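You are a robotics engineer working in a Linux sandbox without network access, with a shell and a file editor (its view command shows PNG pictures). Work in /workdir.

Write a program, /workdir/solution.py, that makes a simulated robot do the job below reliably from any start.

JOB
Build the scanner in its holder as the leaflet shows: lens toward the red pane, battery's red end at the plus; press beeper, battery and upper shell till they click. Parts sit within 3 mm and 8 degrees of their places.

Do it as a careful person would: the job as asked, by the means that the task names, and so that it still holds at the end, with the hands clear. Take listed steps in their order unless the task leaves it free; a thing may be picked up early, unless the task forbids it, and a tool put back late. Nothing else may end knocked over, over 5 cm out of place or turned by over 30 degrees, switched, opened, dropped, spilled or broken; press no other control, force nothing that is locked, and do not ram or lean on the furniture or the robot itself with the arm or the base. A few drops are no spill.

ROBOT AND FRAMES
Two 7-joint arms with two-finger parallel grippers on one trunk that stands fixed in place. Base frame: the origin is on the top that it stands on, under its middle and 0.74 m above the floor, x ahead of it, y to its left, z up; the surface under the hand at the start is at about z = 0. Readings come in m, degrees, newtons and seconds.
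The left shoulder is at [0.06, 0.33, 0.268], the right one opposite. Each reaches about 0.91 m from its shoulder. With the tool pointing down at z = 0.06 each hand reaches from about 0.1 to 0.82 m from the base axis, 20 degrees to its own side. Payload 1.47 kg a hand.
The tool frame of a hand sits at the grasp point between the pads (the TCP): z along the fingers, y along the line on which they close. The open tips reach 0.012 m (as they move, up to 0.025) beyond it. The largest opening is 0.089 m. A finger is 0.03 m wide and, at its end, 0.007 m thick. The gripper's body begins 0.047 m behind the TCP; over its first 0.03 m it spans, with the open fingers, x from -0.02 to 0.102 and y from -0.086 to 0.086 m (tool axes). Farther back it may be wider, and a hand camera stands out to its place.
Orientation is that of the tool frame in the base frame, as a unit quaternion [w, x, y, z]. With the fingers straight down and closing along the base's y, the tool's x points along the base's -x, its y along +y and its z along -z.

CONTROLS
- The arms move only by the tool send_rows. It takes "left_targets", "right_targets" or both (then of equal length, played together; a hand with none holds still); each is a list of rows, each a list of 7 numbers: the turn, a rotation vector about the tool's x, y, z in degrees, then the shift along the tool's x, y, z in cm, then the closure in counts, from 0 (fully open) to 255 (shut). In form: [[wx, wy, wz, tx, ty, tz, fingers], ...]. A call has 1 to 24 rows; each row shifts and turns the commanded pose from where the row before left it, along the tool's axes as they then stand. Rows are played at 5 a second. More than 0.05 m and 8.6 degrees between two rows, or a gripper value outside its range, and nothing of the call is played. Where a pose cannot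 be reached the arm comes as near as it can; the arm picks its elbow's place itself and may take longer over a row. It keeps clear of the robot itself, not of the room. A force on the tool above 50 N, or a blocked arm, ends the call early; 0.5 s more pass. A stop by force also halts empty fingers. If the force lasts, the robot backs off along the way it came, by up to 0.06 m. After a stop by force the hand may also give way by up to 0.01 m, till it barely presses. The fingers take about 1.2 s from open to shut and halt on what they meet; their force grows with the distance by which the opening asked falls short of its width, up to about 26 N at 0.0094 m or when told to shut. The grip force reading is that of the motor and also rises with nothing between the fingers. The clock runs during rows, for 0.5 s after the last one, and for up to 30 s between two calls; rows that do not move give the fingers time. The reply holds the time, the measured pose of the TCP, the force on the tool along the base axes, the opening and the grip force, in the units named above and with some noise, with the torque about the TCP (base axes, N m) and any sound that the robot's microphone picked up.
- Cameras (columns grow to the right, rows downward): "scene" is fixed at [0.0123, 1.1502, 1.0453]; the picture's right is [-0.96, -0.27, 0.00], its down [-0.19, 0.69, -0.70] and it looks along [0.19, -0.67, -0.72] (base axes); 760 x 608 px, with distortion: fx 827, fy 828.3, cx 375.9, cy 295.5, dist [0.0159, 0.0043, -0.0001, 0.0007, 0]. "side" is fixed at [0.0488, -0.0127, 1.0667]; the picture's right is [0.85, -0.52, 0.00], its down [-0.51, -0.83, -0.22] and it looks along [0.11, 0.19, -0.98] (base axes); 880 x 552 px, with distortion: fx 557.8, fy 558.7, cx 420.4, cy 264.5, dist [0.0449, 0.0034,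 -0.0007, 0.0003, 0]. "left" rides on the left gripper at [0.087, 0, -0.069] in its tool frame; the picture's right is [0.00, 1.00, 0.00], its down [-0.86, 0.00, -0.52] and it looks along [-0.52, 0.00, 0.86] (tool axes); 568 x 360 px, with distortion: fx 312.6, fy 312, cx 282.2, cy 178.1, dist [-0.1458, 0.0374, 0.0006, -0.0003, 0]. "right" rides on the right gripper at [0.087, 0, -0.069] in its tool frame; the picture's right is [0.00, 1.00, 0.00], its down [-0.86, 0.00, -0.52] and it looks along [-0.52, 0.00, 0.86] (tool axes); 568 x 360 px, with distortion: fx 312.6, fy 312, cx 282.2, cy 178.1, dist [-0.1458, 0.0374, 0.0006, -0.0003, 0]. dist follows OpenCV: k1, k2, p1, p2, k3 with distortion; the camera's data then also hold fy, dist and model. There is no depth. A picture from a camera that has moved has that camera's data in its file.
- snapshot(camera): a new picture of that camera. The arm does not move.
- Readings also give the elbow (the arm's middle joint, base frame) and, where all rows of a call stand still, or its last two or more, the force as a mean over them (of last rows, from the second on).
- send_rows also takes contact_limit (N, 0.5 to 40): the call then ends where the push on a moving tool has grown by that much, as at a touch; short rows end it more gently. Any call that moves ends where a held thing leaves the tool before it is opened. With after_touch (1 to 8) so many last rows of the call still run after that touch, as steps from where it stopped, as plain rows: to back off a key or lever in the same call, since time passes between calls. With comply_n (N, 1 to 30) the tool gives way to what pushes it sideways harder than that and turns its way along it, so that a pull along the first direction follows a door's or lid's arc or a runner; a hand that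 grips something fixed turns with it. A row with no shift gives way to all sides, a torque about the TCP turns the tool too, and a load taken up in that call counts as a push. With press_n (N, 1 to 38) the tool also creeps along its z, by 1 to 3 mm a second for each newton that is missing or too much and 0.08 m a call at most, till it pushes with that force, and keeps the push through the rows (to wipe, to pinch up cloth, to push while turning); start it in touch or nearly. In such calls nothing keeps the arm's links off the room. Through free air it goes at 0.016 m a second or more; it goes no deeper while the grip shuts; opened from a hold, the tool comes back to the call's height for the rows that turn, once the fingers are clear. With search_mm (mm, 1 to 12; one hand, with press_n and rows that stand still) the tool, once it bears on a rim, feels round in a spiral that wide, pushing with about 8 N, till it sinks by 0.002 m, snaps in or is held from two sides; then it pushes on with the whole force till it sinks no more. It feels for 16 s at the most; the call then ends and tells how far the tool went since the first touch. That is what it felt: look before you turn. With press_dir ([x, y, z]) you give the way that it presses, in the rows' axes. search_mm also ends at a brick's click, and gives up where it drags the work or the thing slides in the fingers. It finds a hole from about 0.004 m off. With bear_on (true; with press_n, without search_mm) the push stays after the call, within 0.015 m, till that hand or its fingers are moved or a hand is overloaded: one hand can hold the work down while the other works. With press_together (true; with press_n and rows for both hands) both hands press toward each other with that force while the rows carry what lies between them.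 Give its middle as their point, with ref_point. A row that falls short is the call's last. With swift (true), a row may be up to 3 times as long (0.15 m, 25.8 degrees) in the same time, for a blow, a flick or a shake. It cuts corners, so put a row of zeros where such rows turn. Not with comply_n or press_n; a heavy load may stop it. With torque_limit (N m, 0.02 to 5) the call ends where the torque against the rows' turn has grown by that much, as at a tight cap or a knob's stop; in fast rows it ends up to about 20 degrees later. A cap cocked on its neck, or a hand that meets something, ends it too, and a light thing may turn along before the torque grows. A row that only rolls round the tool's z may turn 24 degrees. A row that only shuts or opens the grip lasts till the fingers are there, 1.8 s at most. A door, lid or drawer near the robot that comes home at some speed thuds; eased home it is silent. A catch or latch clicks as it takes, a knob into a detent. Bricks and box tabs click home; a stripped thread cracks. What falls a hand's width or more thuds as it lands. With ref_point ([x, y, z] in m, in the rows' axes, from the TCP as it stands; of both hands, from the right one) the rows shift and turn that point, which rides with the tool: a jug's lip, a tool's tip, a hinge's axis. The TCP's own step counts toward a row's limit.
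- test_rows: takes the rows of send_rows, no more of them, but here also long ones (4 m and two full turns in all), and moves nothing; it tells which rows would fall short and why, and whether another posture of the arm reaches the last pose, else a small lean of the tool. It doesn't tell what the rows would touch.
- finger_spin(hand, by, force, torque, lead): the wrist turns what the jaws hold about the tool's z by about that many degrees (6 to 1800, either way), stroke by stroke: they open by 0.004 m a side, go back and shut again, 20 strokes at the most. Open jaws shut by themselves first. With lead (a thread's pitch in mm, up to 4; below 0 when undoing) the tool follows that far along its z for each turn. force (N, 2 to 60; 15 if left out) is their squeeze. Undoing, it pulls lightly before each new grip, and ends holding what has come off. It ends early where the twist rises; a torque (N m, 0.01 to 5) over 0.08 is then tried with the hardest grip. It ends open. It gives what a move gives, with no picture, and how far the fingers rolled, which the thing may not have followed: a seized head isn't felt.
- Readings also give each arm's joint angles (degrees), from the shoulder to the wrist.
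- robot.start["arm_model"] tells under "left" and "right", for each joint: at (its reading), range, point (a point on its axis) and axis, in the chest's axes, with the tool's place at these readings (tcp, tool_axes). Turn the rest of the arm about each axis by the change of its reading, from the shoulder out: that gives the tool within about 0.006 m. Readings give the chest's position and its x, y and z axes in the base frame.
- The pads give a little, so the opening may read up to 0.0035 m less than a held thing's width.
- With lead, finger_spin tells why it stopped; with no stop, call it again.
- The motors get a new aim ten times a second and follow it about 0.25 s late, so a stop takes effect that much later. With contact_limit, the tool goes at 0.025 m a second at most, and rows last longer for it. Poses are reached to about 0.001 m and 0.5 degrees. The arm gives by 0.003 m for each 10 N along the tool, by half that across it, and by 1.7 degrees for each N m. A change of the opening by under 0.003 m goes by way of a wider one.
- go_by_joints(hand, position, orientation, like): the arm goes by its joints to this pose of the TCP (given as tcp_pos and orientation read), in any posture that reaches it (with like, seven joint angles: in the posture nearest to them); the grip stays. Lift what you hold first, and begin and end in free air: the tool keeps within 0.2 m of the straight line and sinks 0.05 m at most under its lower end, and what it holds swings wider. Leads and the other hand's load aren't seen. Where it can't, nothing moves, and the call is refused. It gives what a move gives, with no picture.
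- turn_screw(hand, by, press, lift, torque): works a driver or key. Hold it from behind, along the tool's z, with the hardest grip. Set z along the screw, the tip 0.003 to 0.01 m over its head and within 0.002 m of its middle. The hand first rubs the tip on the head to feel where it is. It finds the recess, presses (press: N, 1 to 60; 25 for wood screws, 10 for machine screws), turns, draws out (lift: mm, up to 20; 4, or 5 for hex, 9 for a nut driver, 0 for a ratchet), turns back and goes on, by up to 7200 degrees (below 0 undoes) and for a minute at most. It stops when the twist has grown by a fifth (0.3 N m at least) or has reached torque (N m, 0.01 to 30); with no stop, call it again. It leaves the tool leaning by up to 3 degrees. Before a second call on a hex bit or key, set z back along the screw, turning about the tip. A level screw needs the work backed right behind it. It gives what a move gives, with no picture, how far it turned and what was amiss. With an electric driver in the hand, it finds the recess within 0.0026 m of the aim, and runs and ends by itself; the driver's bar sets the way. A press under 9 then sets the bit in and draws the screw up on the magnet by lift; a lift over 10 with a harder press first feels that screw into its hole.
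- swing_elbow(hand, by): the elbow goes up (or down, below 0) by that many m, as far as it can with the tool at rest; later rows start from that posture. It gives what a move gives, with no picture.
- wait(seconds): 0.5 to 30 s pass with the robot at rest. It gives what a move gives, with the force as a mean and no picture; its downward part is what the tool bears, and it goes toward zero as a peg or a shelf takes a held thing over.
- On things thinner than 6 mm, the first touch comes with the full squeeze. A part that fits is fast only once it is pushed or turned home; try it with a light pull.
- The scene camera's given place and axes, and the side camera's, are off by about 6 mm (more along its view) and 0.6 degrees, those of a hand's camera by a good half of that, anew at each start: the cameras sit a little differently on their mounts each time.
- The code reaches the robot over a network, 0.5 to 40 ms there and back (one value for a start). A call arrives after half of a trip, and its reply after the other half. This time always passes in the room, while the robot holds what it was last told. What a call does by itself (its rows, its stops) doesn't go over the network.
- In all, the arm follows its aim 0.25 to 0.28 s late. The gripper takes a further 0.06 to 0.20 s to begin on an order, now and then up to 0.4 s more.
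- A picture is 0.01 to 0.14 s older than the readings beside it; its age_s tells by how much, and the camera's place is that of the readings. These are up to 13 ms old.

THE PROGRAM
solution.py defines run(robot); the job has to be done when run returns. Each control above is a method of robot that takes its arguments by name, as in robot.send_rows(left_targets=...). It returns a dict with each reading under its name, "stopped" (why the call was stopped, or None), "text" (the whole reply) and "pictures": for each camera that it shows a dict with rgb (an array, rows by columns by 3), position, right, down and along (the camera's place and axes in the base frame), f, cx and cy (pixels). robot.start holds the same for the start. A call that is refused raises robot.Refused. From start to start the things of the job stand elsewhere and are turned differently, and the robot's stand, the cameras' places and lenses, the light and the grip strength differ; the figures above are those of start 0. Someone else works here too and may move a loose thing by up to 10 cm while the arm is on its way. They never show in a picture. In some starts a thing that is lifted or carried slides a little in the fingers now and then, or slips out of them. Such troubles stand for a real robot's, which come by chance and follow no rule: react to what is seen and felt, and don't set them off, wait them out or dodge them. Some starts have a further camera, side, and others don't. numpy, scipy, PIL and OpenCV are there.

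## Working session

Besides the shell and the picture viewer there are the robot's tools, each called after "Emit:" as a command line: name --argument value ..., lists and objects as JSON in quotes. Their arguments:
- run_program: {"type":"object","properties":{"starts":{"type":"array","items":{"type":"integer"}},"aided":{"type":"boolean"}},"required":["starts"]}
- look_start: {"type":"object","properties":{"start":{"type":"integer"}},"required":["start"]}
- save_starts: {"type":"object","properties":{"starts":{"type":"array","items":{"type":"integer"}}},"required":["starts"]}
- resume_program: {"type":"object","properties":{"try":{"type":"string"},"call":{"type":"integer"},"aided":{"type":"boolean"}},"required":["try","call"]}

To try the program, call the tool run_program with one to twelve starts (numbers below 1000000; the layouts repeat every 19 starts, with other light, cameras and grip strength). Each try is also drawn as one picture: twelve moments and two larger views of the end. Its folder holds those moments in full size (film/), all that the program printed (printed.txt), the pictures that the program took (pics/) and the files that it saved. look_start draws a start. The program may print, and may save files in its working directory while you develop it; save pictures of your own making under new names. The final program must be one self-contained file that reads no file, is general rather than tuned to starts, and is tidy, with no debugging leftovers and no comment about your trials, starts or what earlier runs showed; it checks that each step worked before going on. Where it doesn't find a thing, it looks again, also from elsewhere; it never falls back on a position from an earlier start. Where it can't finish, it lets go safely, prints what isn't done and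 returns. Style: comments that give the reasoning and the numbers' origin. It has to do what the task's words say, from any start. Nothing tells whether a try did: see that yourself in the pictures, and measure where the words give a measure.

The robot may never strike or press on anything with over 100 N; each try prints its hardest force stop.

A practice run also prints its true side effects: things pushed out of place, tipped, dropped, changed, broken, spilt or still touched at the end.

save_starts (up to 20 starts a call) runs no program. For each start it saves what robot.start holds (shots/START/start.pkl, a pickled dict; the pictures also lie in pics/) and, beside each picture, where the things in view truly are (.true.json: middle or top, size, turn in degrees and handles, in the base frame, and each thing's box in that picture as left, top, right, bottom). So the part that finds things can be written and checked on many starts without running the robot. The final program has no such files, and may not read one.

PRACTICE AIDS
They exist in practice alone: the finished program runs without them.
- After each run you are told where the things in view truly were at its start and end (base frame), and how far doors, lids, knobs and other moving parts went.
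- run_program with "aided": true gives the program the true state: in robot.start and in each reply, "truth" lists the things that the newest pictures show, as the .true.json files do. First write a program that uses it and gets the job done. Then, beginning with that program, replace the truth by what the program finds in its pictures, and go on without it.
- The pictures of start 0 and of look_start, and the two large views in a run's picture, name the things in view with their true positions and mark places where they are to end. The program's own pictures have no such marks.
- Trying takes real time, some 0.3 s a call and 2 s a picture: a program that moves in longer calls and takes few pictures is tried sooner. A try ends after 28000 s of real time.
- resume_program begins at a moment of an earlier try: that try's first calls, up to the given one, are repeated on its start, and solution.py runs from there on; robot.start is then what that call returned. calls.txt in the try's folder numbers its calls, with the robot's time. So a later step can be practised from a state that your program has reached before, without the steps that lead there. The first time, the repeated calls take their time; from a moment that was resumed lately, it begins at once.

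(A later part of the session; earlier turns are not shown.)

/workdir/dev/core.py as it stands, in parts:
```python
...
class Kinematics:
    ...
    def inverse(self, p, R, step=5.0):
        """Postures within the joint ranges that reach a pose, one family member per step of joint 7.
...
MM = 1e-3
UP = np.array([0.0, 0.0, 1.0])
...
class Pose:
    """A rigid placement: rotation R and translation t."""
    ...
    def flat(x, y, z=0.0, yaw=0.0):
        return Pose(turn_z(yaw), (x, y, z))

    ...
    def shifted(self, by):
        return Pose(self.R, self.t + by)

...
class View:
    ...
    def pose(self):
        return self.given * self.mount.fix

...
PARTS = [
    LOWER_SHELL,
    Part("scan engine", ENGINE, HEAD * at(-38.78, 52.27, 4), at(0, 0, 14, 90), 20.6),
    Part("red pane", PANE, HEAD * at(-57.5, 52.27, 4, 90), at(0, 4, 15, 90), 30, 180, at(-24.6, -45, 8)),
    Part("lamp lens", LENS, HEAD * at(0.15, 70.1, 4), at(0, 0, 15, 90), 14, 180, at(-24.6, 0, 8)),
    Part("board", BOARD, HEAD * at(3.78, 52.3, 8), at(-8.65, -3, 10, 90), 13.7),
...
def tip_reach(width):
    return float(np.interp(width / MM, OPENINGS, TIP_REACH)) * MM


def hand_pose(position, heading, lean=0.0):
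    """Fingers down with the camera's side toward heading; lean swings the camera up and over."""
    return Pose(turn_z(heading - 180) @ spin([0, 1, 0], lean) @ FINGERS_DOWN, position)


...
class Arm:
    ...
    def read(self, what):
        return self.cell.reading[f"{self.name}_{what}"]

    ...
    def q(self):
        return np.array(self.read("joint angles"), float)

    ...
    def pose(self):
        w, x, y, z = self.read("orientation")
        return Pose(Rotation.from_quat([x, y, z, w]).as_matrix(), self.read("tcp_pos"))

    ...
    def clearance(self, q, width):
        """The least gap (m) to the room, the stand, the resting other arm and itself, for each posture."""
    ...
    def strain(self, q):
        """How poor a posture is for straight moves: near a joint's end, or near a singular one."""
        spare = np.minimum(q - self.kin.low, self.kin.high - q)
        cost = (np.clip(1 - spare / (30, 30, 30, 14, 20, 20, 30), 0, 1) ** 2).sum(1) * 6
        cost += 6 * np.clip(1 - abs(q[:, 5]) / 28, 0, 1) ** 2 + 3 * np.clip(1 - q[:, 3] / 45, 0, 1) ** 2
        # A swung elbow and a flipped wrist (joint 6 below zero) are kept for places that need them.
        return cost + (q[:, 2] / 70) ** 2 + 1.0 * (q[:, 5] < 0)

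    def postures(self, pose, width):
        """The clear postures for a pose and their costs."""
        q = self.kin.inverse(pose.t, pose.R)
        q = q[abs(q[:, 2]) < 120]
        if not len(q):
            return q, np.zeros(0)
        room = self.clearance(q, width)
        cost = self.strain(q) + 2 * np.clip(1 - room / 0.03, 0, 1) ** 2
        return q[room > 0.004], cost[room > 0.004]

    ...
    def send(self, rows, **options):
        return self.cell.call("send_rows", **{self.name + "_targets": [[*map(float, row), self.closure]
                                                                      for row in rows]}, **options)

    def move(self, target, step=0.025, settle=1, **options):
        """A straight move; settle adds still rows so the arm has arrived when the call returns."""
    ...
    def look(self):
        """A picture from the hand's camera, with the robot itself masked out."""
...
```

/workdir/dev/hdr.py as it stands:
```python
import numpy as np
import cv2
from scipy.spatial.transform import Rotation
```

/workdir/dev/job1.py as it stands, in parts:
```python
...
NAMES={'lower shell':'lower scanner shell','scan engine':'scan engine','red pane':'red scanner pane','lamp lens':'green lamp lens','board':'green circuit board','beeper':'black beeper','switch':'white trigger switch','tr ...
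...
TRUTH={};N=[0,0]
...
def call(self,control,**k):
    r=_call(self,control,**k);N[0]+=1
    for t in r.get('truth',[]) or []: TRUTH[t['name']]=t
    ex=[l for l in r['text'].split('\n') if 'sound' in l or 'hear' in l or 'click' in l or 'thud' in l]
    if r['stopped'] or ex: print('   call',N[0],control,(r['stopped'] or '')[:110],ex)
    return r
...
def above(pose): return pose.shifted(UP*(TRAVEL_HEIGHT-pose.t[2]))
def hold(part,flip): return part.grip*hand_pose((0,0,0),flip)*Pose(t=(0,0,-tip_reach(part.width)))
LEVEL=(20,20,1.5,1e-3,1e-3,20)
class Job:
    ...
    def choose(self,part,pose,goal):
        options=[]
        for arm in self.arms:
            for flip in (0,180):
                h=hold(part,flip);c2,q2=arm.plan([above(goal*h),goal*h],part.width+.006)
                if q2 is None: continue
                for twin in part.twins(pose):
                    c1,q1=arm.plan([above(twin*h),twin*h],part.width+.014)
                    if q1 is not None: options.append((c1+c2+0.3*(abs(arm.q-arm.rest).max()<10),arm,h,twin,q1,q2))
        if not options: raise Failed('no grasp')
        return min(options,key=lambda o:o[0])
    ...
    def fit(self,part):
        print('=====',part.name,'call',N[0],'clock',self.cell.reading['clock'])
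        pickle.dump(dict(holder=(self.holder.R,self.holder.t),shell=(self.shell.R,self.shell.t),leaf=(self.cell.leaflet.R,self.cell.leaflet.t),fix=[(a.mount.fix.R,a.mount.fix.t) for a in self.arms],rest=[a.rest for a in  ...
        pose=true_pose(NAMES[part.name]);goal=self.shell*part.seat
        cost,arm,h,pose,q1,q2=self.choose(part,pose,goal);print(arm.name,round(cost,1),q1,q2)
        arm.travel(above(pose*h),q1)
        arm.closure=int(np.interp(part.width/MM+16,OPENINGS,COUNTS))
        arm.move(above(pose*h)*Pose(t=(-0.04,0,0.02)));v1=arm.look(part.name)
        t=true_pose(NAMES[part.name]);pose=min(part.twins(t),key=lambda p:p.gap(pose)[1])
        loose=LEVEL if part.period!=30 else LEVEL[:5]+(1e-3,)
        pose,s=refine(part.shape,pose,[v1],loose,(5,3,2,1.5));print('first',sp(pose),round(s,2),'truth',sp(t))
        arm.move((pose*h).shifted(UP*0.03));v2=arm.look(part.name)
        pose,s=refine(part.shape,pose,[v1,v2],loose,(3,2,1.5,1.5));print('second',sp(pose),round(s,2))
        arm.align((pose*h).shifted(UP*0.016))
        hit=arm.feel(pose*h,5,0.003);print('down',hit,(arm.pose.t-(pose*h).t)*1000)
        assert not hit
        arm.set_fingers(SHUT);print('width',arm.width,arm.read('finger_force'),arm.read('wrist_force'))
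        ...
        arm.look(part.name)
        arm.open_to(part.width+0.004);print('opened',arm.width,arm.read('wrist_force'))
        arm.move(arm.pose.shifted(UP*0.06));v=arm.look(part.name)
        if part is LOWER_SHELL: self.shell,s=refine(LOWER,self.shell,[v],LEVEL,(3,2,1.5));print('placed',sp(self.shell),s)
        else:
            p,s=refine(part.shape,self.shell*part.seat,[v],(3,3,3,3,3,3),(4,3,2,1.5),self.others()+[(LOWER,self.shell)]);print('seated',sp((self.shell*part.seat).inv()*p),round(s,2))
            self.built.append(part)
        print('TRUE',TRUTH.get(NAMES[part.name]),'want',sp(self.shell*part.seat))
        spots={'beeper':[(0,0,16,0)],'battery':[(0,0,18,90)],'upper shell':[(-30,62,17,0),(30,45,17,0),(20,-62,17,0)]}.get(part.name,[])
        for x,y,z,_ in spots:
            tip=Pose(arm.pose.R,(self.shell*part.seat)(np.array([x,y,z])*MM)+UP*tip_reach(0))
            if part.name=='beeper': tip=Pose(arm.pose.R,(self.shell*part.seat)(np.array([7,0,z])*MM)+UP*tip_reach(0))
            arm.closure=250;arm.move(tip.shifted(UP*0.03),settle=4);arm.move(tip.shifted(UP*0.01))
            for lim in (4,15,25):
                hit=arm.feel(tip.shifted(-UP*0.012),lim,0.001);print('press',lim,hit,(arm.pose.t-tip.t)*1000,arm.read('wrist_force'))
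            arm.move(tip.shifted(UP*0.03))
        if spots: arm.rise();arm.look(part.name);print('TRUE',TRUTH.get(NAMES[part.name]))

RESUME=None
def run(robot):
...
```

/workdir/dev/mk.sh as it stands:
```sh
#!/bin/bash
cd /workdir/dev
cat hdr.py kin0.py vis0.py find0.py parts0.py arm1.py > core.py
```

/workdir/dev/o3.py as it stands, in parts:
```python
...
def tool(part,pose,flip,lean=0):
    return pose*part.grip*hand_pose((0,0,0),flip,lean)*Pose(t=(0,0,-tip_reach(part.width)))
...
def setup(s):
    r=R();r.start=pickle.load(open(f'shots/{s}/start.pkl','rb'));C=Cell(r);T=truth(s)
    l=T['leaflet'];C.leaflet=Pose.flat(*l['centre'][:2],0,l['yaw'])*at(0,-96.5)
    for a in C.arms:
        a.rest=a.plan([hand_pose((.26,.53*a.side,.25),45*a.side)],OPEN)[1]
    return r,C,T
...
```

View /tmp/a.png

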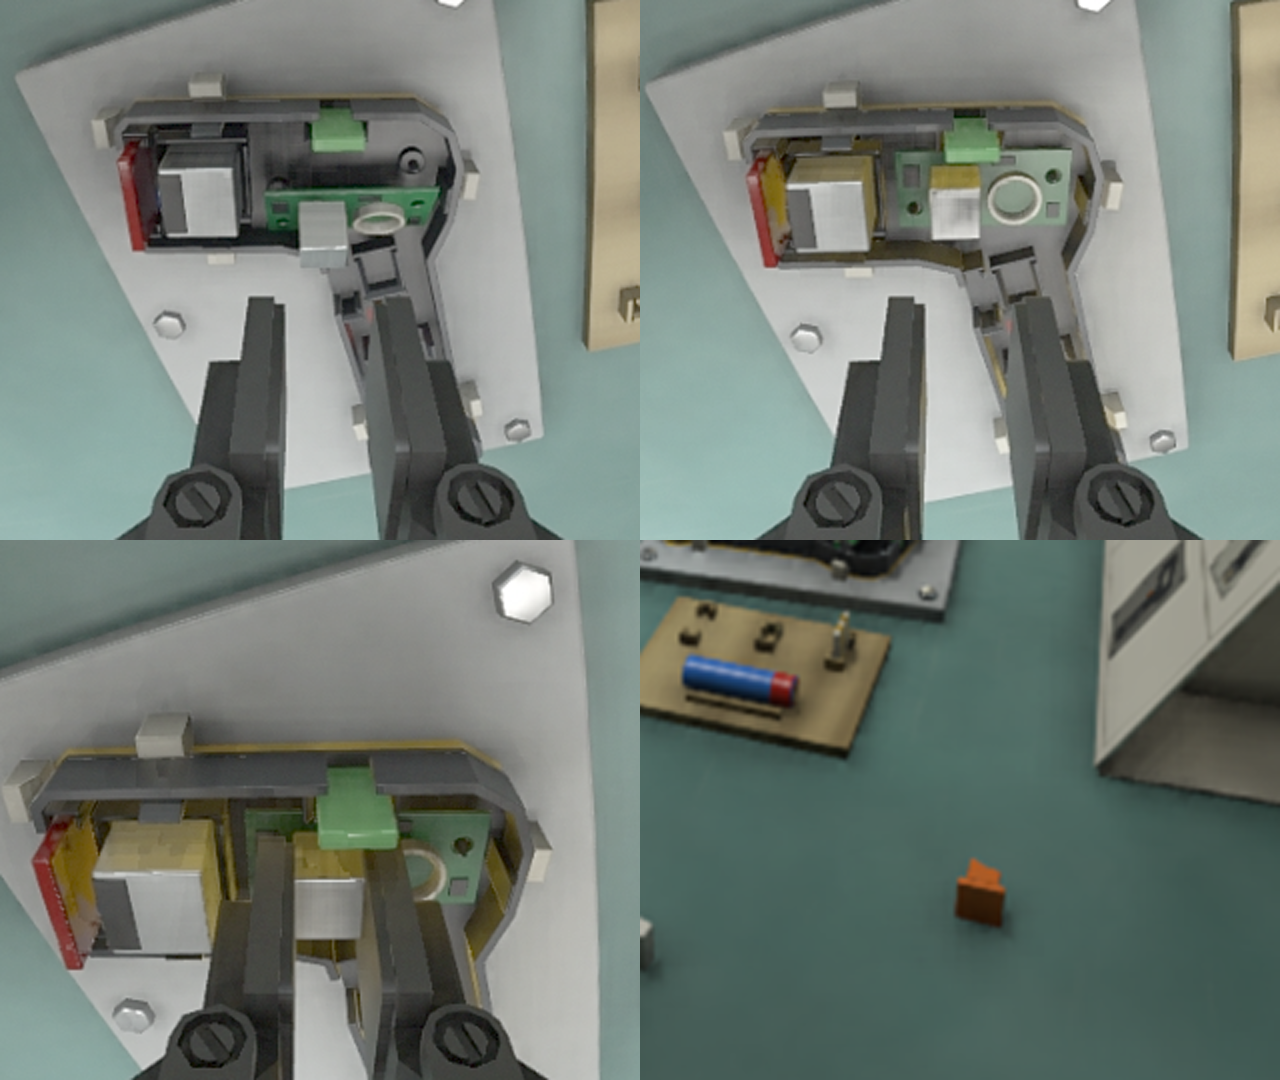

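```bash
cd /workdir/runs; paste <(sed -n 140,164p 007_start4/calls.txt) <(sed -n 140,164p 010_start4/calls.txt); head -3 010_start4/calls.txt; cat 010_start4/pics/192_left.json; cat 007_start4/pics/190_left.json
```

```text
140 164.4 s go_by_joints	140 164.7 s go_by_joints
141 165.5 s send_rows	141 165.8 s send_rows
142 165.5 s snapshot	142 165.8 s snapshot
143 166.9 s send_rows	143 167.1 s send_rows
144 166.9 s snapshot	144 167.1 s snapshot
145 167.8 s send_rows	145 168.1 s send_rows
146 168.8 s send_rows	146 169.0 s send_rows
147 169.7 s send_rows	147 169.9 s send_rows
148 171.4 s send_rows	148 171.6 s send_rows
149 172.9 s send_rows	149 173.1 s send_rows
150 174.0 s send_rows	150 174.2 s send_rows
151 174.0 s snapshot	151 174.2 s snapshot
152 175.1 s send_rows	152 175.4 s send_rows
153 177.1 s go_by_joints	153 177.4 s go_by_joints
154 178.2 s send_rows	154 178.5 s send_rows
155 178.2 s snapshot	155 178.5 s snapshot
156 179.2 s send_rows	156 179.5 s send_rows
157 180.2 s send_rows	157 180.4 s send_rows
158 181.1 s send_rows	158 181.3 s send_rows
159 184.5 s send_rows	159 183.4 s send_rows
160 184.5 s snapshot	160 183.4 s snapshot
161 186.1 s send_rows	161 185.1 s send_rows
162 187.4 s send_rows	162 186.4 s send_rows
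163 187.4 s snapshot	163 186.4 s snapshot
164 189.0 s send_rows	164 187.4 s wait
1 0.8 s send_rows
2 1.7 s send_rows
3 4.9 s go_by_joints
{"position": [0.4359, 0.0172, 0.1886], "right": [-0.2772, -0.9608, 0.0035], "down": [-0.8214, 0.2388, 0.5179], "along": [-0.4984, 0.1407, -0.8555], "f": 312.6, "cx": 282.2, "cy": 178.1, "fy": 312.0, "dist": [-0.1458, 0.0374, 0.0006, -0.0003, 0], "model": "radial", "age_s": 0.017}{"position": [0.4353, 0.0168, 0.1827], "right": [-0.2845, -0.9587, 0.0059], "down": [-0.821, 0.2469, 0.5148], "along": [-0.495, 0.1416, -0.8573], "f": 312.6, "cx": 282.2, "cy": 178.1, "fy": 312.0, "dist": [-0.1458, 0.0374, 0.0006, -0.0003, 0], "model": "radial", "age_s": 0.041}
```

```bash
cd /workdir/dev; python - <<'E'
s=open('arm1.py').read()
s=s.replace("q = q[abs(q[:, 2]) < 120]","q = q[(abs(q[:, 2]) < 120) & (q[:, 5] > 10)]")
s=s.replace('''        # A swung elbow and a flipped wrist (joint 6 below zero) are kept for places that need them.
        return cost + (q[:, 2] / 70) ** 2 + 1.0 * (q[:, 5] < 0)''','''        return cost + (q[:, 2] / 70) ** 2  # a swung elbow is kept for places that need it''')
open('arm1.py','w').write(s)
s=open('job1.py').read()
s=s.replace('''        arm.look(part.name)
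        arm.open_to''','''        if arm.pose.t[2]-target.t[2]>0.003 and part.name in ('board','switch','trigger','contact plate','red pane','lamp lens','scan engine','lower shell'):
            r=arm.send([np.zeros(6)]*2,press_n=10,search_mm=4);print('search',(arm.pose.t-target.t)*1000,r['text'][:400])
        arm.look(part.name)
        arm.open_to''')
s=s.replace("ex=[l for l in r['text'].split('\\n') if 'sound' in l or 'hear' in l or 'click' in l or 'thud' in l]","ex=[l for l in r['text'].split('\\n') if not l.startswith(('left','right','clock','chest')) and control in('send_rows','wait') and 'stopped in' not in l]+[k for k in r if 'sound' in k]")
open('job1.py','w').write(s)
E
./mk.sh; cat core.py job1.py > ../solution.py
```

```text
(no output)
```

Emit:
run_program --starts '[9,6]' --aided true

```text
start 9: the program crashed; ended at 104 s after 87 calls; force stops 0; side effects: none; picture: runs/011_start9/film.png
truly, at the start (base frame, m): lower scanner shell middle [0.285, 0.113, 0.011], turned -59.0 degrees; red scanner pane middle [0.211, -0.255, 0.02], turned -107.0 degrees; green lamp lens middle [0.254, -0.269, 0.02], turned -107.0 degrees; charging contact plate middle [0.297, -0.282, 0.02], turned -107.0 degrees; scan engine middle [0.379, -0.315, 0.011], turned 115.0 degrees; green circuit board middle [0.373, -0.388, 0.009], turned -172.0 degrees; white trigger switch middle [0.446, -0.262, 0.011], turned 61.0 degrees; orange trigger middle [0.318, -0.172, 0.011], turned -134.0 degrees; black beeper middle [0.141, -0.175, 0.008], turned -88.0 degrees; blue battery middle [0.238, -0.32, 0.017], turned -107.0 degrees; upper scanner shell middle [0.392, 0.315, 0.009], turned 119.0 degrees; leaflet middle [0.58, -0.008, 0.133],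 turned -89.0 degrees; small parts rack middle [0.247, -0.292, 0.008], turned -107.0 degrees
truly, at the end (base frame, m): lower scanner shell middle [0.306, -0.049, 0.023], turned -90.0 degrees; red scanner pane middle [0.211, -0.255, 0.02], turned -107.0 degrees; green lamp lens middle [0.254, -0.269, 0.02], turned -107.0 degrees; charging contact plate middle [0.297, -0.282, 0.02], turned -107.0 degrees; scan engine middle [0.367, -0.025, 0.028], turned -105.0 degrees; green circuit board middle [0.373, -0.388, 0.009], turned -172.0 degrees; white trigger switch middle [0.446, -0.262, 0.011], turned 61.0 degrees; orange trigger middle [0.318, -0.172, 0.011], turned -134.0 degrees; black beeper middle [0.141, -0.175, 0.008], turned -88.0 degrees; blue battery middle [0.238, -0.32, 0.017], turned -107.0 degrees; upper scanner shell middle [0.392, 0.315, 0.009], turned 119.0 degrees; leaflet middle [0.58, -0.008, 0.133], turned -89.0 degrees; small parts rack middle [0.247, -0.292, 0.008], turned -107.0 degrees
ff [ 0.27 -0.    0.43]
in hand [ 0.52 -0.22 -0.2 ] yaw -0.5 tilt 0.3 0.81 0.036
in hand [ 0.52 -0.23 -0.17] yaw -0.5 tilt 0.3 0.84 0.036
shell [306.07 -49.83  11.42] yaw -90.7 tilt 0.0 0.0
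aligned [-0.01  0.24 14.36]
   call 57 send_rows stopped in row 13 (left hand): the force on the tool changed by as much as was asked; the commanded pose now l []
in True [0.49 0.04 0.86] [-0.5, 0.0, 0.4] 0.036
opened 0.0403 [-0.9, 0.0, 0.7]
placed [306.4 -50.1  12.3] yaw -90.8 tilt 0.0 0.8112780322212919
TRUE {'name': 'lower scanner shell', 'centre': [0.306, -0.05, 0.023], 'size': [0.104, 0.175, 0.022], 'yaw': -90.0, 'tilt': 0, 'foot_top_z': [0.012, 0.034]} want [306.4 -50.1  12.3] yaw -90.8 tilt 0.0
===== scan engine call 61 clock 74.4
right 0.5 [  8.51 -20.47  -6.06 155.68  -3.01  44.72 -20.  ] [  63.21    1.28  -18.67  133.89    0.57   44.89 -120.  ]
first [ 379.14 -315.31   -0.36] yaw 117.1 tilt 0.0 0.77 truth [ 379. -315.    0.] yaw 115.0 tilt 0.0
second [ 379.23 -315.35   -0.31] yaw 116.8 tilt 0.0 0.77
down False [ 0.17 -0.25  0.64]
width 0.0213 28.0 [0.6, -0.2, 0.1]
off [-0.19  0.   -0.44]
in hand [-0.47  1.53  0.2 ] yaw 0.6 tilt 2.1 0.84 0.0213
in hand [-0.28  0.31  1.17] yaw 0.2 tilt 1.7 0.91 0.0213
shell [306.34 -49.39  12.67] yaw -90.2 tilt 0.0 0.73
aligned [-0.24  0.15 15.22]
   call 83 send_rows stopped in row 13 (right hand): the force on the tool changed by as much as was asked; the commanded pose now  []
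in True [-0.44  0.65  0.12] [0.1, -0.6, 1.1] 0.0213
opened 0.0239 [0.0, 0.7, 0.3]
seated [-0.94 -1.08  2.51] yaw 1.2 tilt 0.6 0.86
TRUE {'name': 'scan engine', 'centre': [0.367, -0.025, 0.028], 'size': [0.021, 0.022, 0.022], 'yaw': -105.0, 'tilt': 0, 'foot_top_z': [0.017, 0.039]} want [366.96 -25.7   16.67] yaw -105.2 tilt 0.0
===== red pane call 87 clock 103.6
Traceback (most recent call last):
  File "solution.py", line 933, in run
    for part in todo: job.fit(part)
                      ~~~~~~~^^^^^^
  File "solution.py", line 871, in fit
    cost,arm,h,pose,q1,q2=self.choose(part,pose,goal);print(arm.name,round(cost,1),q1,q2)
                          ~~~~~~~~~~~^^^^^^^^^^^^^^^^
  File "solution.py", line 864, in choose
    if not options: raise Failed('no grasp')
                    ^^^^^^^^^^^^^^^^^^^^^^^^
<run_path>.Failed: no grasp

start 6: the program crashed; ended at 337 s after 267 calls; force stops 0; side effects: none; picture: runs/011_start6/film.png
truly, at the start (base frame, m): lower scanner shell middle [0.362, 0.441, 0.011], turned 68.0 degrees; red scanner pane middle [0.253, 0.071, 0.02], turned -93.0 degrees; green lamp lens middle [0.298, 0.069, 0.02], turned -93.0 degrees; charging contact plate middle [0.343, 0.067, 0.02], turned -93.0 degrees; scan engine middle [0.113, 0.032, 0.011], turned 154.0 degrees; green circuit board middle [0.491, 0.029, 0.009], turned 53.0 degrees; white trigger switch middle [0.213, -0.164, 0.011], turned 76.0 degrees; orange trigger middle [0.37, -0.076, 0.011], turned -34.0 degrees; black beeper middle [0.316, -0.069, 0.008], turned -102.0 degrees; blue battery middle [0.295, 0.015, 0.017], turned -93.0 degrees; upper scanner shell middle [0.097, 0.592, 0.009], turned -95.0 degrees; small parts rack middle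 [0.297, 0.044, 0.008], turned -93.0 degrees; leaflet middle [0.61, 0.295, 0.133], turned -92.0 degrees
truly, at the end (base frame, m): lower scanner shell middle [0.306, 0.25, 0.023], turned -90.0 degrees; red scanner pane middle [0.37, 0.292, 0.029], turned -15.0 degrees; green lamp lens middle [0.374, 0.231, 0.029], turned -105.0 degrees; charging contact plate middle [0.343, 0.069, 0.02], turned -93.0 degrees; scan engine middle [0.366, 0.274, 0.028], turned -105.0 degrees; green circuit board middle [0.355, 0.233, 0.03], turned -105.0 degrees; white trigger switch middle [0.318, 0.23, 0.028], turned -90.0 degrees; orange trigger middle [0.318, 0.25, 0.028], turned -90.0 degrees; black beeper middle [0.35, 0.224, 0.03], turned 166.0 degrees; blue battery middle [0.269, 0.23, 0.029], turned -90.0 degrees; upper scanner shell middle [0.097, 0.592, 0.009], turned -95.0 degrees; small parts rack middle [0.297, 0.046, 0.008], turned -93.0 degrees; leaflet middle [0.61, 0.295, 0.133], turned -92.0 degrees
136.58  -1.57  44.47  60.  ] [68.51 30.15  1.23 93.15 -0.74 56.7  70.  ]
first [295.47  16.22   7.13] yaw -92.7 tilt 0.0 0.79 truth [295.  16.   8.] yaw -93.0 tilt 0.0
second [295.5   16.01   7.61] yaw -92.7 tilt 0.0 0.74
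down False [-0.6  -0.41  0.76]
width 0.0179 27.5 [0.1, -0.2, -0.4]
off [-1.33 -0.   -0.55]
in hand [ 0.7  -0.57  0.67] yaw 0.5 tilt 0.7 0.62 0.0179
in hand [0.3  1.91 3.17] yaw -0.1 tilt 1.9 0.64 0.0179
shell [306.56 250.49  13.23] yaw -90.3 tilt 0.0 0.6
aligned [-0.02  0.23 14.89]
   call 254 send_rows stopped in row 10 (right hand): the force on the tool changed by as much as was asked; the commanded pose now  []
in True [-0.22  0.53  4.89] [-0.5, -0.1, -0.4] 0.0179
   call 255 send_rows stopped in row 11 (right hand): the force on the tool changed by as much as was asked; the commanded pose now  []
again True [-0.02  0.53  3.89] [-0.8, -0.4, 0.7] 0.0179
opened 0.0224 [0.3, -0.5, 0.2]
seated [-1.06  1.71  6.38] yaw 0.2 tilt 1.5 0.84
TRUE {'name': 'blue battery', 'centre': [0.269, 0.231, 0.033], 'size': [0.018, 0.065, 0.018], 'yaw': -90.0, 'tilt': 9, 'foot_top_z': [0.023, 0.044]} want [269.24 230.66  19.83] yaw -90.3 tilt 0.0
   call 262 send_rows stopped in row 10 (right hand): the force on the tool changed by as much as was asked; the commanded pose now  []
press 4 True [ 0.56 -0.26  3.67] [0.3, -0.4, -0.3]
   call 263 send_rows stopped in row 15 (right hand): the force on the tool changed by as much as was asked; the commanded pose now  ['heard: snap']
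press 15 True [ 0.66  0.94 -0.43] [0.2, -0.1, 1.5]
press 25 False [ 0.36  1.64 -0.63] [-0.6, -3.4, 17.4]
TRUE {'name': 'blue battery', 'centre': [0.269, 0.23, 0.029], 'size': [0.018, 0.065, 0.018], 'yaw': -90.0, 'tilt': 19, 'foot_top_z': [0.017, 0.041]}
===== contact plate call 267 clock 337.4
Traceback (most recent call last):
  File "solution.py", line 933, in run
    for part in todo: job.fit(part)
                      ~~~~~~~^^^^^^
  File "solution.py", line 871, in fit
    cost,arm,h,pose,q1,q2=self.choose(part,pose,goal);print(arm.name,round(cost,1),q1,q2)
                          ~~~~~~~~~~~^^^^^^^^^^^^^^^^
  File "solution.py", line 864, in choose
    if not options: raise Failed('no grasp')
                    ^^^^^^^^^^^^^^^^^^^^^^^^
<run_path>.Failed: no grasp
```

```bash
cd /workdir; cut -c1-210 runs/011_start6/printed.txt | sed -n '1,200p' | grep -v "^first\|^off" | sed 's/the force on the tool changed by as much as was asked; the commanded pose now l*i* *//' | sed -n '60,175p'
```

```text
===== lamp lens call 106 clock 127.8
left 0.2 [ 49.08 -13.18  -1.47 149.38  -0.48  43.81  45.  ] [ 10.33 -18.21   7.21 153.79   3.22  44.34   0.  ]
second [298.29  69.18   7.41] yaw -92.5 tilt 0.0 0.74
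down False [ 0.91  0.22 -0.54]
width 0.014 27.6 [0.0, 0.5, 0.6]
in hand [-0.21 -1.14  0.4 ] yaw -0.2 tilt 2.4 0.93 0.014
in hand [ 0.   -1.65 -0.55] yaw 0.3 tilt 1.9 0.8 0.014
shell [305.83 250.01  12.66] yaw -90.4 tilt 0.0 0.75
aligned [ 0.5  -0.2  14.85]
   call 125 send_rows stopped in row 13 (left hand): []
in True [ 1.1  -0.3  -0.45] [0.0, -0.3, 1.7] 0.014
opened 0.0182 [-0.2, -0.2, -0.8]
seated [ 0.05 -0.02  0.17] yaw 0.4 tilt 0.6 0.98
TRUE {'name': 'green lamp lens', 'centre': [0.373, 0.231, 0.029], 'size': [0.014, 0.004, 0.023], 'yaw': -105.0, 'tilt': 0, 'foot_top_z': [0.017, 0.04]} want [373.37 231.25  16.66] yaw -105.4 tilt 0.0
===== board call 129 clock 153.2
right 0.3 [  42.85   22.14   -3.99  105.58    1.9    52.34 -105.  ] [59.35 39.71  4.77 77.7  -3.43 62.72 80.  ]
second [491.73  28.79  -1.09] yaw 53.7 tilt 0.0 0.79
down False [-0.52 -0.64 -0.33]
width 0.014 28.0 [0.2, -0.1, 0.9]
in hand [0.1  0.95 2.6 ] yaw -0.3 tilt 2.4 0.67 0.014
in hand [0.12 0.49 2.13] yaw -0.0 tilt 1.9 0.77 0.014
shell [305.66 250.37  12.79] yaw -90.3 tilt 0.0 0.71
aligned [-0.11  0.15 15.04]
in False [ 0.39  0.85 -0.96] [-0.6, -2.1, 4.9] 0.014
opened 0.0166 [-0.2, 0.0, 0.8]
seated [-1.34  0.41 -0.91] yaw 0.7 tilt 0.5 0.87
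TRUE {'name': 'green circuit board', 'centre': [0.356, 0.234, 0.03], 'size': [0.051, 0.025, 0.017], 'yaw': -105.0, 'tilt': 0, 'foot_top_z': [0.021, 0.038]} want [355.1  232.89  20.79] yaw -105.3 tilt 0.0
===== beeper call 152 clock 184.0
right 0.1 [  46.66  -10.09   -2.08  146.35   -0.53   43.73 -120.  ] [ 63.34  34.52  -1.44  86.13   0.95  59.35 -10.  ]
second [317.31 -68.8   -1.49] yaw -12.0 tilt 0.0 0.81
down False [ 0.33  0.25 -0.84]
width 0.0109 27.9 [0.3, 0.6, 0.7]
in hand [ 3.18  0.34 -2.23] yaw 0.1 tilt 2.7 0.84 0.0109
in hand [ 2.28  0.48 -1.89] yaw -0.3 tilt 1.7 0.77 0.0109
shell [305.93 250.29  12.38] yaw -89.9 tilt 0.0 0.73
aligned [ 0.33  0.1  15.51]
   call 171 send_rows  ['heard: snap']
in False [-0.07 -0.5  -1.09] [-1.3, -2.3, 5.5] 0.0109
opened 0.0146 [-0.4, 0.5, 0.4]
seated [-0.29  0.14 -1.72] yaw 0.1 tilt 1.0 0.83
TRUE {'name': 'black beeper', 'centre': [0.351, 0.226, 0.03], 'size': [0.011, 0.011, 0.016], 'yaw': 166.0, 'tilt': 0, 'foot_top_z': [0.023, 0.038]} want [351.28 225.04  21.98] yaw -104.9 tilt 0.0
   call 178 send_rows stopped in row 13 (right hand): []
press 4 True [0.32 0.42 0.02] [-1.4, -0.5, 1.2]
   call 179 send_rows stopped in row 12 (right hand): []
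press 15 True [ 0.22  0.82 -0.18] [0.4, -0.6, 1.0]
press 25 False [ 0.32  1.52 -0.68] [-4.0, -6.3, 18.8]
   call 181 send_rows stopped in row 3 (right hand): the held thing left the tool; the commanded pose is now the measured one []
TRUE {'name': 'black beeper', 'centre': [0.351, 0.223, 0.03], 'size': [0.011, 0.011, 0.016], 'yaw': 166.0, 'tilt': 0, 'foot_top_z': [0.023, 0.038]}
===== switch call 183 clock 226.5
left 0.4 [  69.54   15.62    3.73  115.08   -1.32   49.35 -120.  ] [ 19.07 -29.67   1.92 162.65   1.3   47.01  20.  ]
second [ 213.28 -164.25   -0.89] yaw 75.9 tilt 0.0 0.77
down False [0.43 0.22 0.04]
width 0.009 27.8 [-1.1, 0.6, 0.7]
in hand [-0.   -2.21 -2.26] yaw -0.0 tilt 1.0 0.95 0.009
in hand [-0.   -1.51 -1.23] yaw 0.4 tilt 1.3 0.95 0.009
shell [305.95 249.57  12.97] yaw -90.1 tilt 0.0 0.77
aligned [-0.69 -0.84 15.53]
in False [-0.39  0.06 -1.17] [-1.8, -0.3, 5.4] 0.009
opened 0.0129 [0.3, -0.2, 0.9]
seated [-0.87  0.24 -1.61] yaw -0.4 tilt 1.5 0.98
TRUE {'name': 'white trigger switch', 'centre': [0.319, 0.23, 0.028], 'size': [0.009, 0.014, 0.021], 'yaw': -90.0, 'tilt': 0, 'foot_top_z': [0.017, 0.038]} want [318.48 229.55  16.97] yaw -90.1 tilt 0.0
===== trigger call 210 clock 262.3
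left 0.1 [ 47.49  14.52   5.49 116.67  -1.82  48.89  20.  ] [ 13.89 -32.22   3.36 164.3    2.41  47.91 -75.  ]
second [370.54 -75.96  -0.84] yaw -32.9 tilt 0.0 0.9
down False [-0.06  0.87  0.85]
width 0.0219 27.9 [0.4, 0.0, 1.7]
in hand [-1.99  0.45 -1.42] yaw -0.3 tilt 0.6 0.9 0.0219
in hand [-1.82  0.4  -0.82] yaw -0.0 tilt 2.4 0.92 0.0219
shell [306.12 249.64  12.99] yaw -90.0 tilt 0.0 0.82
aligned [ 0.42 -0.64 15.47]
   call 231 send_rows stopped in row 7 (left hand): []
in True [ 0.52 -1.24 11.17] [0.4, 0.4, 0.9] 0.0219
   call 232 send_rows stopped in row 8 (left hand): []
again True [ 1.72 -0.74 11.07] [-0.2, 0.3, 0.9] 0.0219
   call 233 send_rows stopped in row 2 (left hand): it sank and bears again, or is held from two sides; the commanded pose is now th ['the left tool went since the first touch: [-0.0029, 0.0018, -0.0119]']
search [-1.28  0.86 -1.03] clock: 292.9
left_tcp_pos: [0.3174, 0.2515, 0.056]
left_orientation: [0.007, 0.709, -0.705, 0.002]
left_wrist_force: [-0.5, 0.5, 0.4]
left_mean force: [-0.04, 0.17, 6.49]
left_torque: [0.01, 0.04, -0.01]
left_width: 0.0219
left_finger_force: 28.0
left_joint angles: [15.4, -18.5, 1.5, 168.8, 2.5, 29.8, -75.1]
left_elbow: [0.0163, 0.3384, 0.5646]
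right_tcp_pos: [0.2607, -0.5297, 0.2506]
right_orient
opened 0.0245 [0.2, -0.3, -0.3]
seated [ 1.28 -0.83  1.19] yaw 0.2 tilt 3.3 0.83
TRUE {'name': 'orange trigger', 'centre': [0.318, 0.25, 0.028], 'size': [0.017, 0.022, 0.022], 'yaw': -91.0, 'tilt': 1, 'foot_top_z': [0.017, 0.039]} want [318.68 249.19  16.99] yaw -90.0 tilt 0.0
===== battery call 237 clock 295.4
right 0.7 [102.22  -1.52 -46.35 136.58  -1.57  44.47  60.  ] [68.51 30.15  1.23 93.15 -0.74 56.7  70.  ]
second [295.5   16.01   7.61] yaw -92.7 tilt 0.0 0.74
down False [-0.6  -0.41  0.76]
width 0.0179 27.5 [0.1, -0.2, -0.4]
in hand [ 0.7  -0.57  0.67] yaw 0.5 tilt 0.7 0.62 0.0179
in hand [0.3  1.91 3.17] yaw -0.1 tilt 1.9 0.64 0.0179
shell [306.56 250.49  13.23] yaw -90.3 tilt 0.0 0.6
aligned [-0.02  0.23 14.89]
   call 254 send_rows stopped in row 10 (right hand): []
in True [-0.22  0.53  4.89] [-0.5, -0.1, -0.4] 0.0179
   call 255 send_rows stopped in row 11 (right hand): []
again True [-0.02  0.53  3.89] [-0.8, -0.4, 0.7] 0.0179
opened 0.0224 [0.3, -0.5, 0.2]
seated [-1.06  1.71  6.38] yaw 0.2 tilt 1.5 0.84
TRUE {'name': 'blue battery', 'centre': [0.269, 0.231, 0.033], 'size': [0.018, 0.065, 0.018], 'yaw': -90.0, 'tilt': 9, 'foot_top_z': [0.023, 0.044]} want [269.24 230.66  19.83] yaw -90.3 tilt 0.0
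   call 262 send_rows stopped in row 10 (right hand): []
press 4 True [ 0.56 -0.26  3.67] [0.3, -0.4, -0.3]
   call 263 send_rows stopped in row 15 (right hand): ['heard: snap']
press 15 True [ 0.66  0.94 -0.43] [0.2, -0.1, 1.5]
press 25 False [ 0.36  1.64 -0.63] [-0.6, -3.4, 17.4]
TRUE {'name': 'blue battery', 'centre': [0.269, 0.23, 0.029], 'size': [0.018, 0.065, 0.018], 'yaw': -90.0, 'tilt': 19, 'foot_top_z': [0.017, 0.041]}
===== contact plate call 267 clock 337.4
Traceback (most recent call last):
```

```bash
cd /workdir/dev; cat > o6.py <<'E'
from o3 import *
r,C,T=setup(6);L,Rr=C.arms
print(L.kin.low,L.kin.high)
part=PARTS[9];goal=Pose.flat(.306,.25,.012,-90)*part.seat
for a in C.arms:
  for f in (0,180):
    for lean in (-15,-10,0,10,15):
      for z in (0,0.035,0.07):
        g=tool(part,goal,f,float(lean)).shifted(UP*z);q=a.kin.inverse(g.t,g.R);q=q[(abs(q[:,2])<120)&(q[:,5]>0)]
        if len(q):
            c=a.clearance(q,.03);k=np.argmin(a.strain(q)+100*(c<0.004));print(a.name,f,lean,z,g.t,len(q),round(c[k],3),round(c.max(),3),q[k].round(),a.strain(q)[k].round(1))
E
python o6.py
```

```text
[-175. -116. -175.   -3. -175.  -95. -175.] [175. 118. 175. 181. 175. 178. 175.]
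left 0 -15 0 [0.23 0.23 0.06] 37 0.051 0.06 [  8. -26.  21. 171.  20.  49.  10.] 0.6
left 0 -15 0.035 [0.23 0.23 0.09] 38 0.07 0.07 [ 16. -33.  10. 169.  14.  58.  15.] 0.2
left 0 -15 0.07 [0.23 0.23 0.13] 39 0.085 0.085 [ 23. -38.   2. 166.   8.  66.  20.] 0.0
left 0 -10 0 [0.22 0.23 0.06] 33 0.01 0.038 [-36. -81.  76. 169.  70.  93. -25.] 1.3
left 0 -10 0.035 [0.22 0.23 0.09] 35 0.022 0.051 [-26. -64.  59. 169.  52.  80. -15.] 0.8
left 0 -10 0.07 [0.22 0.23 0.13] 34 0.065 0.068 [ 13. -46.  14. 169.  15.  66.  15.] 0.2
left 0 0 0 [0.22 0.23 0.06] 14 -0.032 -0.028 [-17. -89.  76. 178.  76.  89. -15.] 4.6
left 0 0 0.035 [0.22 0.23 0.09] 23 0.007 0.007 [ 45. -56. -19. 181. -20.  55.  45.] 5.8
left 0 0 0.07 [0.22 0.23 0.13] 25 0.01 0.03 [-22. -89.  54. 172.  54.  94. -15.] 1.4
left 0 10 0.07 [0.22 0.23 0.13] 7 -0.018 -0.017 [ 81. -95. -45. 179. -55.  94.  80.] 5.6
left 180 -10 0.07 [0.22 0.23 0.13] 6 -0.018 -0.017 [  81.  -95.  -45.  179.  -55.   94. -100.] 5.6
left 180 0 0 [0.22 0.23 0.06] 13 -0.032 -0.028 [  83.  -93.  -77.  177.  -77.   93. -100.] 4.8
left 180 0 0.035 [0.22 0.23 0.09] 22 0.007 0.007 [  45.  -56.  -19.  181.  -20.   55. -135.] 5.8
left 180 0 0.07 [0.22 0.23 0.13] 24 0.01 0.03 [  87.  -91.  -54.  172.  -55.   96. -100.] 1.4
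left 180 10 0 [0.22 0.23 0.06] 32 0.006 0.038 [  87.  -78.  -78.  170.  -66.   83. -105.] 1.4
left 180 10 0.035 [0.22 0.23 0.09] 34 0.019 0.051 [  82.  -72.  -65.  169.  -52.   80. -110.] 1.0
left 180 10 0.07 [0.22 0.23 0.13] 33 0.056 0.056 [  42.  -47.  -17.  170.   -8.   65. -145.] 0.3
left 180 15 0 [0.23 0.23 0.06] 36 0.04 0.06 [  54.  -29.  -36.  171.  -14.   48. -145.] 0.8
left 180 15 0.035 [0.23 0.23 0.09] 37 0.055 0.062 [  50.  -36.  -29.  169.  -11.   58. -145.] 0.3
left 180 15 0.07 [0.23 0.23 0.13] 38 0.064 0.064 [  47.  -42.  -24.  166.   -9.   66. -145.] 0.1
right 0 -15 0 [0.23 0.23 0.06] 22 0.053 0.058 [66. 38.  3. 93. 14. 56. 60.] 0.0
right 0 -15 0.035 [0.23 0.23 0.09] 23 0.041 0.041 [68. 34.  1. 92. 16. 60. 60.] 0.0
right 0 -15 0.07 [0.23 0.23 0.13] 25 0.031 0.031 [71. 32. -3. 90. 17. 65. 60.] 0.0
right 0 -10 0 [0.22 0.23 0.06] 21 0.042 0.046 [67. 36.  4. 96.  9. 52. 65.] 0.0
right 0 -10 0.035 [0.22 0.23 0.09] 23 0.032 0.032 [68. 33.  3. 95. 10. 56. 65.] 0.0
right 0 -10 0.07 [0.22 0.23 0.13] 28 0.021 0.021 [70. 30.  1. 93. 10. 61. 65.] 0.0
right 0 0 0 [0.22 0.23 0.06] 24 0.011 0.011 [ 72.  33.   2. 100.  -1.  46.  75.] 0.0
right 0 0 0.035 [0.22 0.23 0.09] 24 0.012 0.012 [72. 30.  2. 99. -1. 51. 75.] 0.0
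right 0 0 0.07 [0.22 0.23 0.13] 26 0.004 0.004 [72. 27.  3. 98. -1. 55. 75.] 0.0
right 0 10 0 [0.22 0.23 0.06] 24 -0.027 -0.027 [ 73.  32.   5. 103. -18.  44.  90.] 0.0
right 0 10 0.035 [0.22 0.23 0.09] 23 -0.021 -0.021 [ 80.  29.  -3. 102. -11.  47.  85.] 0.0
right 0 10 0.07 [0.22 0.23 0.13] 25 -0.016 -0.016 [ 78.  26.  -0. 101. -12.  52.  85.] 0.0
right 0 15 0 [0.21 0.23 0.06] 29 -0.045 -0.045 [ 78.  32.   1. 104. -22.  43.  95.] 0.0
right 0 15 0.035 [0.21 0.23 0.09] 28 -0.036 -0.036 [ 74.  29.   5. 103. -24.  48.  95.] 0.0
right 0 15 0.07 [0.21 0.23 0.13] 25 -0.029 -0.028 [ 82.  25.  -3. 102. -17.  51.  90.] 0.0
right 180 -15 0 [0.21 0.23 0.06] 29 -0.045 -0.045 [ 78.  32.   1. 104. -22.  43. -85.] 0.0
right 180 -15 0.035 [0.21 0.23 0.09] 28 -0.036 -0.036 [ 74.  29.   5. 103. -24.  48. -85.] 0.0
right 180 -15 0.07 [0.21 0.23 0.13] 25 -0.029 -0.028 [ 82.  25.  -3. 102. -17.  51. -90.] 0.0
right 180 -10 0 [0.22 0.23 0.06] 24 -0.027 -0.027 [ 73.  32.   5. 103. -18.  44. -90.] 0.0
right 180 -10 0.035 [0.22 0.23 0.09] 23 -0.021 -0.021 [ 80.  29.  -3. 102. -11.  47. -95.] 0.0
right 180 -10 0.07 [0.22 0.23 0.13] 25 -0.016 -0.016 [ 78.  26.  -0. 101. -12.  52. -95.] 0.0
right 180 0 0 [0.22 0.23 0.06] 24 0.011 0.011 [  72.   33.    2.  100.   -1.   46. -105.] 0.0
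right 180 0 0.035 [0.22 0.23 0.09] 24 0.012 0.012 [  72.   30.    2.   99.   -1.   51. -105.] 0.0
right 180 0 0.07 [0.22 0.23 0.13] 26 0.002 0.002 [  72.   27.    3.   98.   -1.   55. -105.] 0.0
right 180 10 0 [0.22 0.23 0.06] 21 0.04 0.04 [  67.   36.    4.   96.    9.   52. -115.] 0.0
right 180 10 0.035 [0.22 0.23 0.09] 23 0.024 0.024 [  68.   33.    3.   95.   10.   56. -115.] 0.0
right 180 10 0.07 [0.22 0.23 0.13] 28 0.003 0.003 [  70.   30.    1.   93.   10.   61. -115.] 0.0
right 180 15 0 [0.23 0.23 0.06] 22 0.047 0.047 [  66.   38.    3.   93.   14.   56. -120.] 0.0
right 180 15 0.035 [0.23 0.23 0.09] 23 0.025 0.026 [  68.   34.    1.   92.   16.   60. -120.] 0.0
right 180 15 0.07 [0.23 0.23 0.13] 25 0.007 0.007 [  71.   32.   -3.   90.   17.   65. -120.] 0.0
```

```bash
cd /workdir/dev; python - <<'E'
s=open('job1.py').read()
s=s.replace("def hold(part,flip): return part.grip*hand_pose((0,0,0),flip)*Pose(t=(0,0,-tip_reach(part.width)))","def hold(part,flip,lean=0.): return part.grip*hand_pose((0,0,abs(lean)*MM/6),flip,lean)*Pose(t=(0,0,-tip_reach(part.width)))")
s=s.replace('''            for flip in (0,180):
                h=hold(part,flip);''','''            for flip,lean in [(f,l) for f in (0,180) for l in (0.,-12.,12.)]:
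                h=hold(part,flip,lean);''')
s=s.replace("options.append((c1+c2+","options.append((abs(lean)/8+c1+c2+")
s=s.replace("tip=Pose(arm.pose.R,(self.shell*part.seat)(np.array([x,y,z])*MM)+UP*tip_reach(0))\n","tip=Pose(arm.pose.R,(self.shell*part.seat)(np.array([x,y,z])*MM))*Pose(t=(0,0,-tip_reach(0)))\n")
s=s.replace("'upper shell':[(-30,62,17,0),(30,45,17,0),(20,-62,17,0)]","'upper shell':[(15,10,17,0),(-30,62,17,0),(30,45,17,0),(20,-62,17,0)]")
s=s.replace("            arm.move(tip.shifted(UP*0.03))\n        if spots","            arm.move(tip.shifted(UP*0.03));arm.look(part.name);print('TRUE',TRUTH.get(NAMES[part.name]))\n        if spots")
open('job1.py','w').write(s)
E
ls ../runs/011_start6/*.pk;cat core.py job1.py | sed "s#^RESUME=None#RESUME=('/workdir/runs/011_start6/state267.pk',9,6)#" > ../solution.py
```

```text
../runs/011_start6/state106.pk
../runs/011_start6/state129.pk
../runs/011_start6/state152.pk
../runs/011_start6/state183.pk
../runs/011_start6/state210.pk
../runs/011_start6/state237.pk
../runs/011_start6/state267.pk
../runs/011_start6/state37.pk
../runs/011_start6/state58.pk
../runs/011_start6/state83.pk
```

Emit:
resume_program --try "011_start6" --call 267 --aided true

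```text
start 6: the program ran to its end; ended at 444 s after 82 calls; force stops 0; side effects: none; picture: runs/012_start6/film.png
truly, at the start (base frame, m): lower scanner shell middle [0.362, 0.441, 0.011], turned 68.0 degrees; red scanner pane middle [0.253, 0.071, 0.02], turned -93.0 degrees; green lamp lens middle [0.298, 0.069, 0.02], turned -93.0 degrees; charging contact plate middle [0.343, 0.067, 0.02], turned -93.0 degrees; scan engine middle [0.113, 0.032, 0.011], turned 154.0 degrees; green circuit board middle [0.491, 0.029, 0.009], turned 53.0 degrees; white trigger switch middle [0.213, -0.164, 0.011], turned 76.0 degrees; orange trigger middle [0.37, -0.076, 0.011], turned -34.0 degrees; black beeper middle [0.316, -0.069, 0.008], turned -102.0 degrees; blue battery middle [0.295, 0.015, 0.017], turned -93.0 degrees; upper scanner shell middle [0.097, 0.592, 0.009], turned -95.0 degrees; small parts rack middle [0.297, 0.044, 0.008], turned -93.0 degrees; leaflet middle [0.61, 0.295, 0.133], turned -92.0 degrees
truly, at the end (base frame, m): lower scanner shell middle [0.306, 0.25, 0.023], turned -90.0 degrees; red scanner pane middle [0.372, 0.293, 0.029], turned -15.0 degrees; green lamp lens middle [0.374, 0.232, 0.029], turned -105.0 degrees; charging contact plate middle [0.224, 0.23, 0.029], turned -89.0 degrees; scan engine middle [0.367, 0.274, 0.028], turned -105.0 degrees; green circuit board middle [0.356, 0.233, 0.03], turned -105.0 degrees; white trigger switch middle [0.319, 0.23, 0.028], turned -90.0 degrees; orange trigger middle [0.319, 0.25, 0.028], turned -90.0 degrees; black beeper middle [0.352, 0.224, 0.03], turned 166.0 degrees; blue battery middle [0.269, 0.23, 0.029], turned -90.0 degrees; upper scanner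 shell middle [0.315, 0.242, 0.042], turned -90.0 degrees; leaflet middle [0.61, 0.295, 0.133], turned -92.0 degrees
True [ 4.   -2.41 10.55] [-0.9, -1.3, 4.5]
TRUE {'name': 'upper scanner shell', 'centre': [0.314, 0.246, 0.048], 'size': [0.104, 0.175, 0.017], 'yaw': -91.0, 'tilt': 9, 'foot_top_z': [0.024, 0.072]}
   call 328 send_rows stopped in row 4 (left hand): the force on the tool changed by as much as was asked; the commanded pose now li []
press 4 True [ 0.12 -0.89 11.86] [0.6, 0.5, 2.5]
   call 329 send_rows stopped in row 9 (left hand): the force on the tool changed by as much as was asked; the commanded pose now li []
press 15 True [ 0.52 -1.09 11.76] [0.2, 0.7, 2.6]
   call 330 send_rows stopped in row 12 (left hand): the force on the tool changed by as much as was asked; the commanded pose now l []
press 25 True [ 0.82 -0.89 11.66] [0.0, 0.5, 4.2]
TRUE {'name': 'upper scanner shell', 'centre': [0.316, 0.244, 0.048], 'size': [0.104, 0.175, 0.017], 'yaw': -90.0, 'tilt': 10, 'foot_top_z': [0.023, 0.073]}
   call 335 send_rows stopped in row 6 (left hand): the force on the tool changed by as much as was asked; the commanded pose now li []
press 4 True [-0.09 -0.83  7.06] [-0.5, -1.0, 1.5]
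   call 336 send_rows stopped in row 10 (left hand): the force on the tool changed by as much as was asked; the commanded pose now l []
press 15 True [ 1.11 -0.73  7.16] [-0.7, -1.5, 3.7]
   call 337 send_rows stopped in row 15 (left hand): the force on the tool changed by as much as was asked; the commanded pose now l []
press 25 True [-0.19 -1.13  3.46] [-1.9, -0.8, 4.9]
TRUE {'name': 'upper scanner shell', 'centre': [0.316, 0.242, 0.042], 'size': [0.104, 0.175, 0.017], 'yaw': -90.0, 'tilt': 7, 'foot_top_z': [0.027, 0.057]}
   call 342 send_rows stopped in row 8 (left hand): the force on the tool changed by as much as was asked; the commanded pose now li []
press 4 True [ 0.05 -0.24  4.76] [1.0, 0.3, 0.5]
   call 343 send_rows stopped in row 7 (left hand): the force on the tool changed by as much as was asked; the commanded pose now li []
press 15 True [0.25 0.16 4.86] [0.3, -0.1, 0.8]
   call 344 send_rows stopped in row 10 (left hand): the force on the tool changed by as much as was asked; the commanded pose now l []
press 25 True [ 0.55 -0.44  4.66] [-0.5, 0.3, 3.0]
TRUE {'name': 'upper scanner shell', 'centre': [0.315, 0.242, 0.042], 'size': [0.104, 0.175, 0.017], 'yaw': -90.0, 'tilt': 7, 'foot_top_z': [0.027, 0.057]}
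TRUE {'name': 'upper scanner shell', 'centre': [0.315, 0.242, 0.042], 'size': [0.104, 0.175, 0.017], 'yaw': -90.0, 'tilt': 7, 'foot_top_z': [0.027, 0.057]}
```

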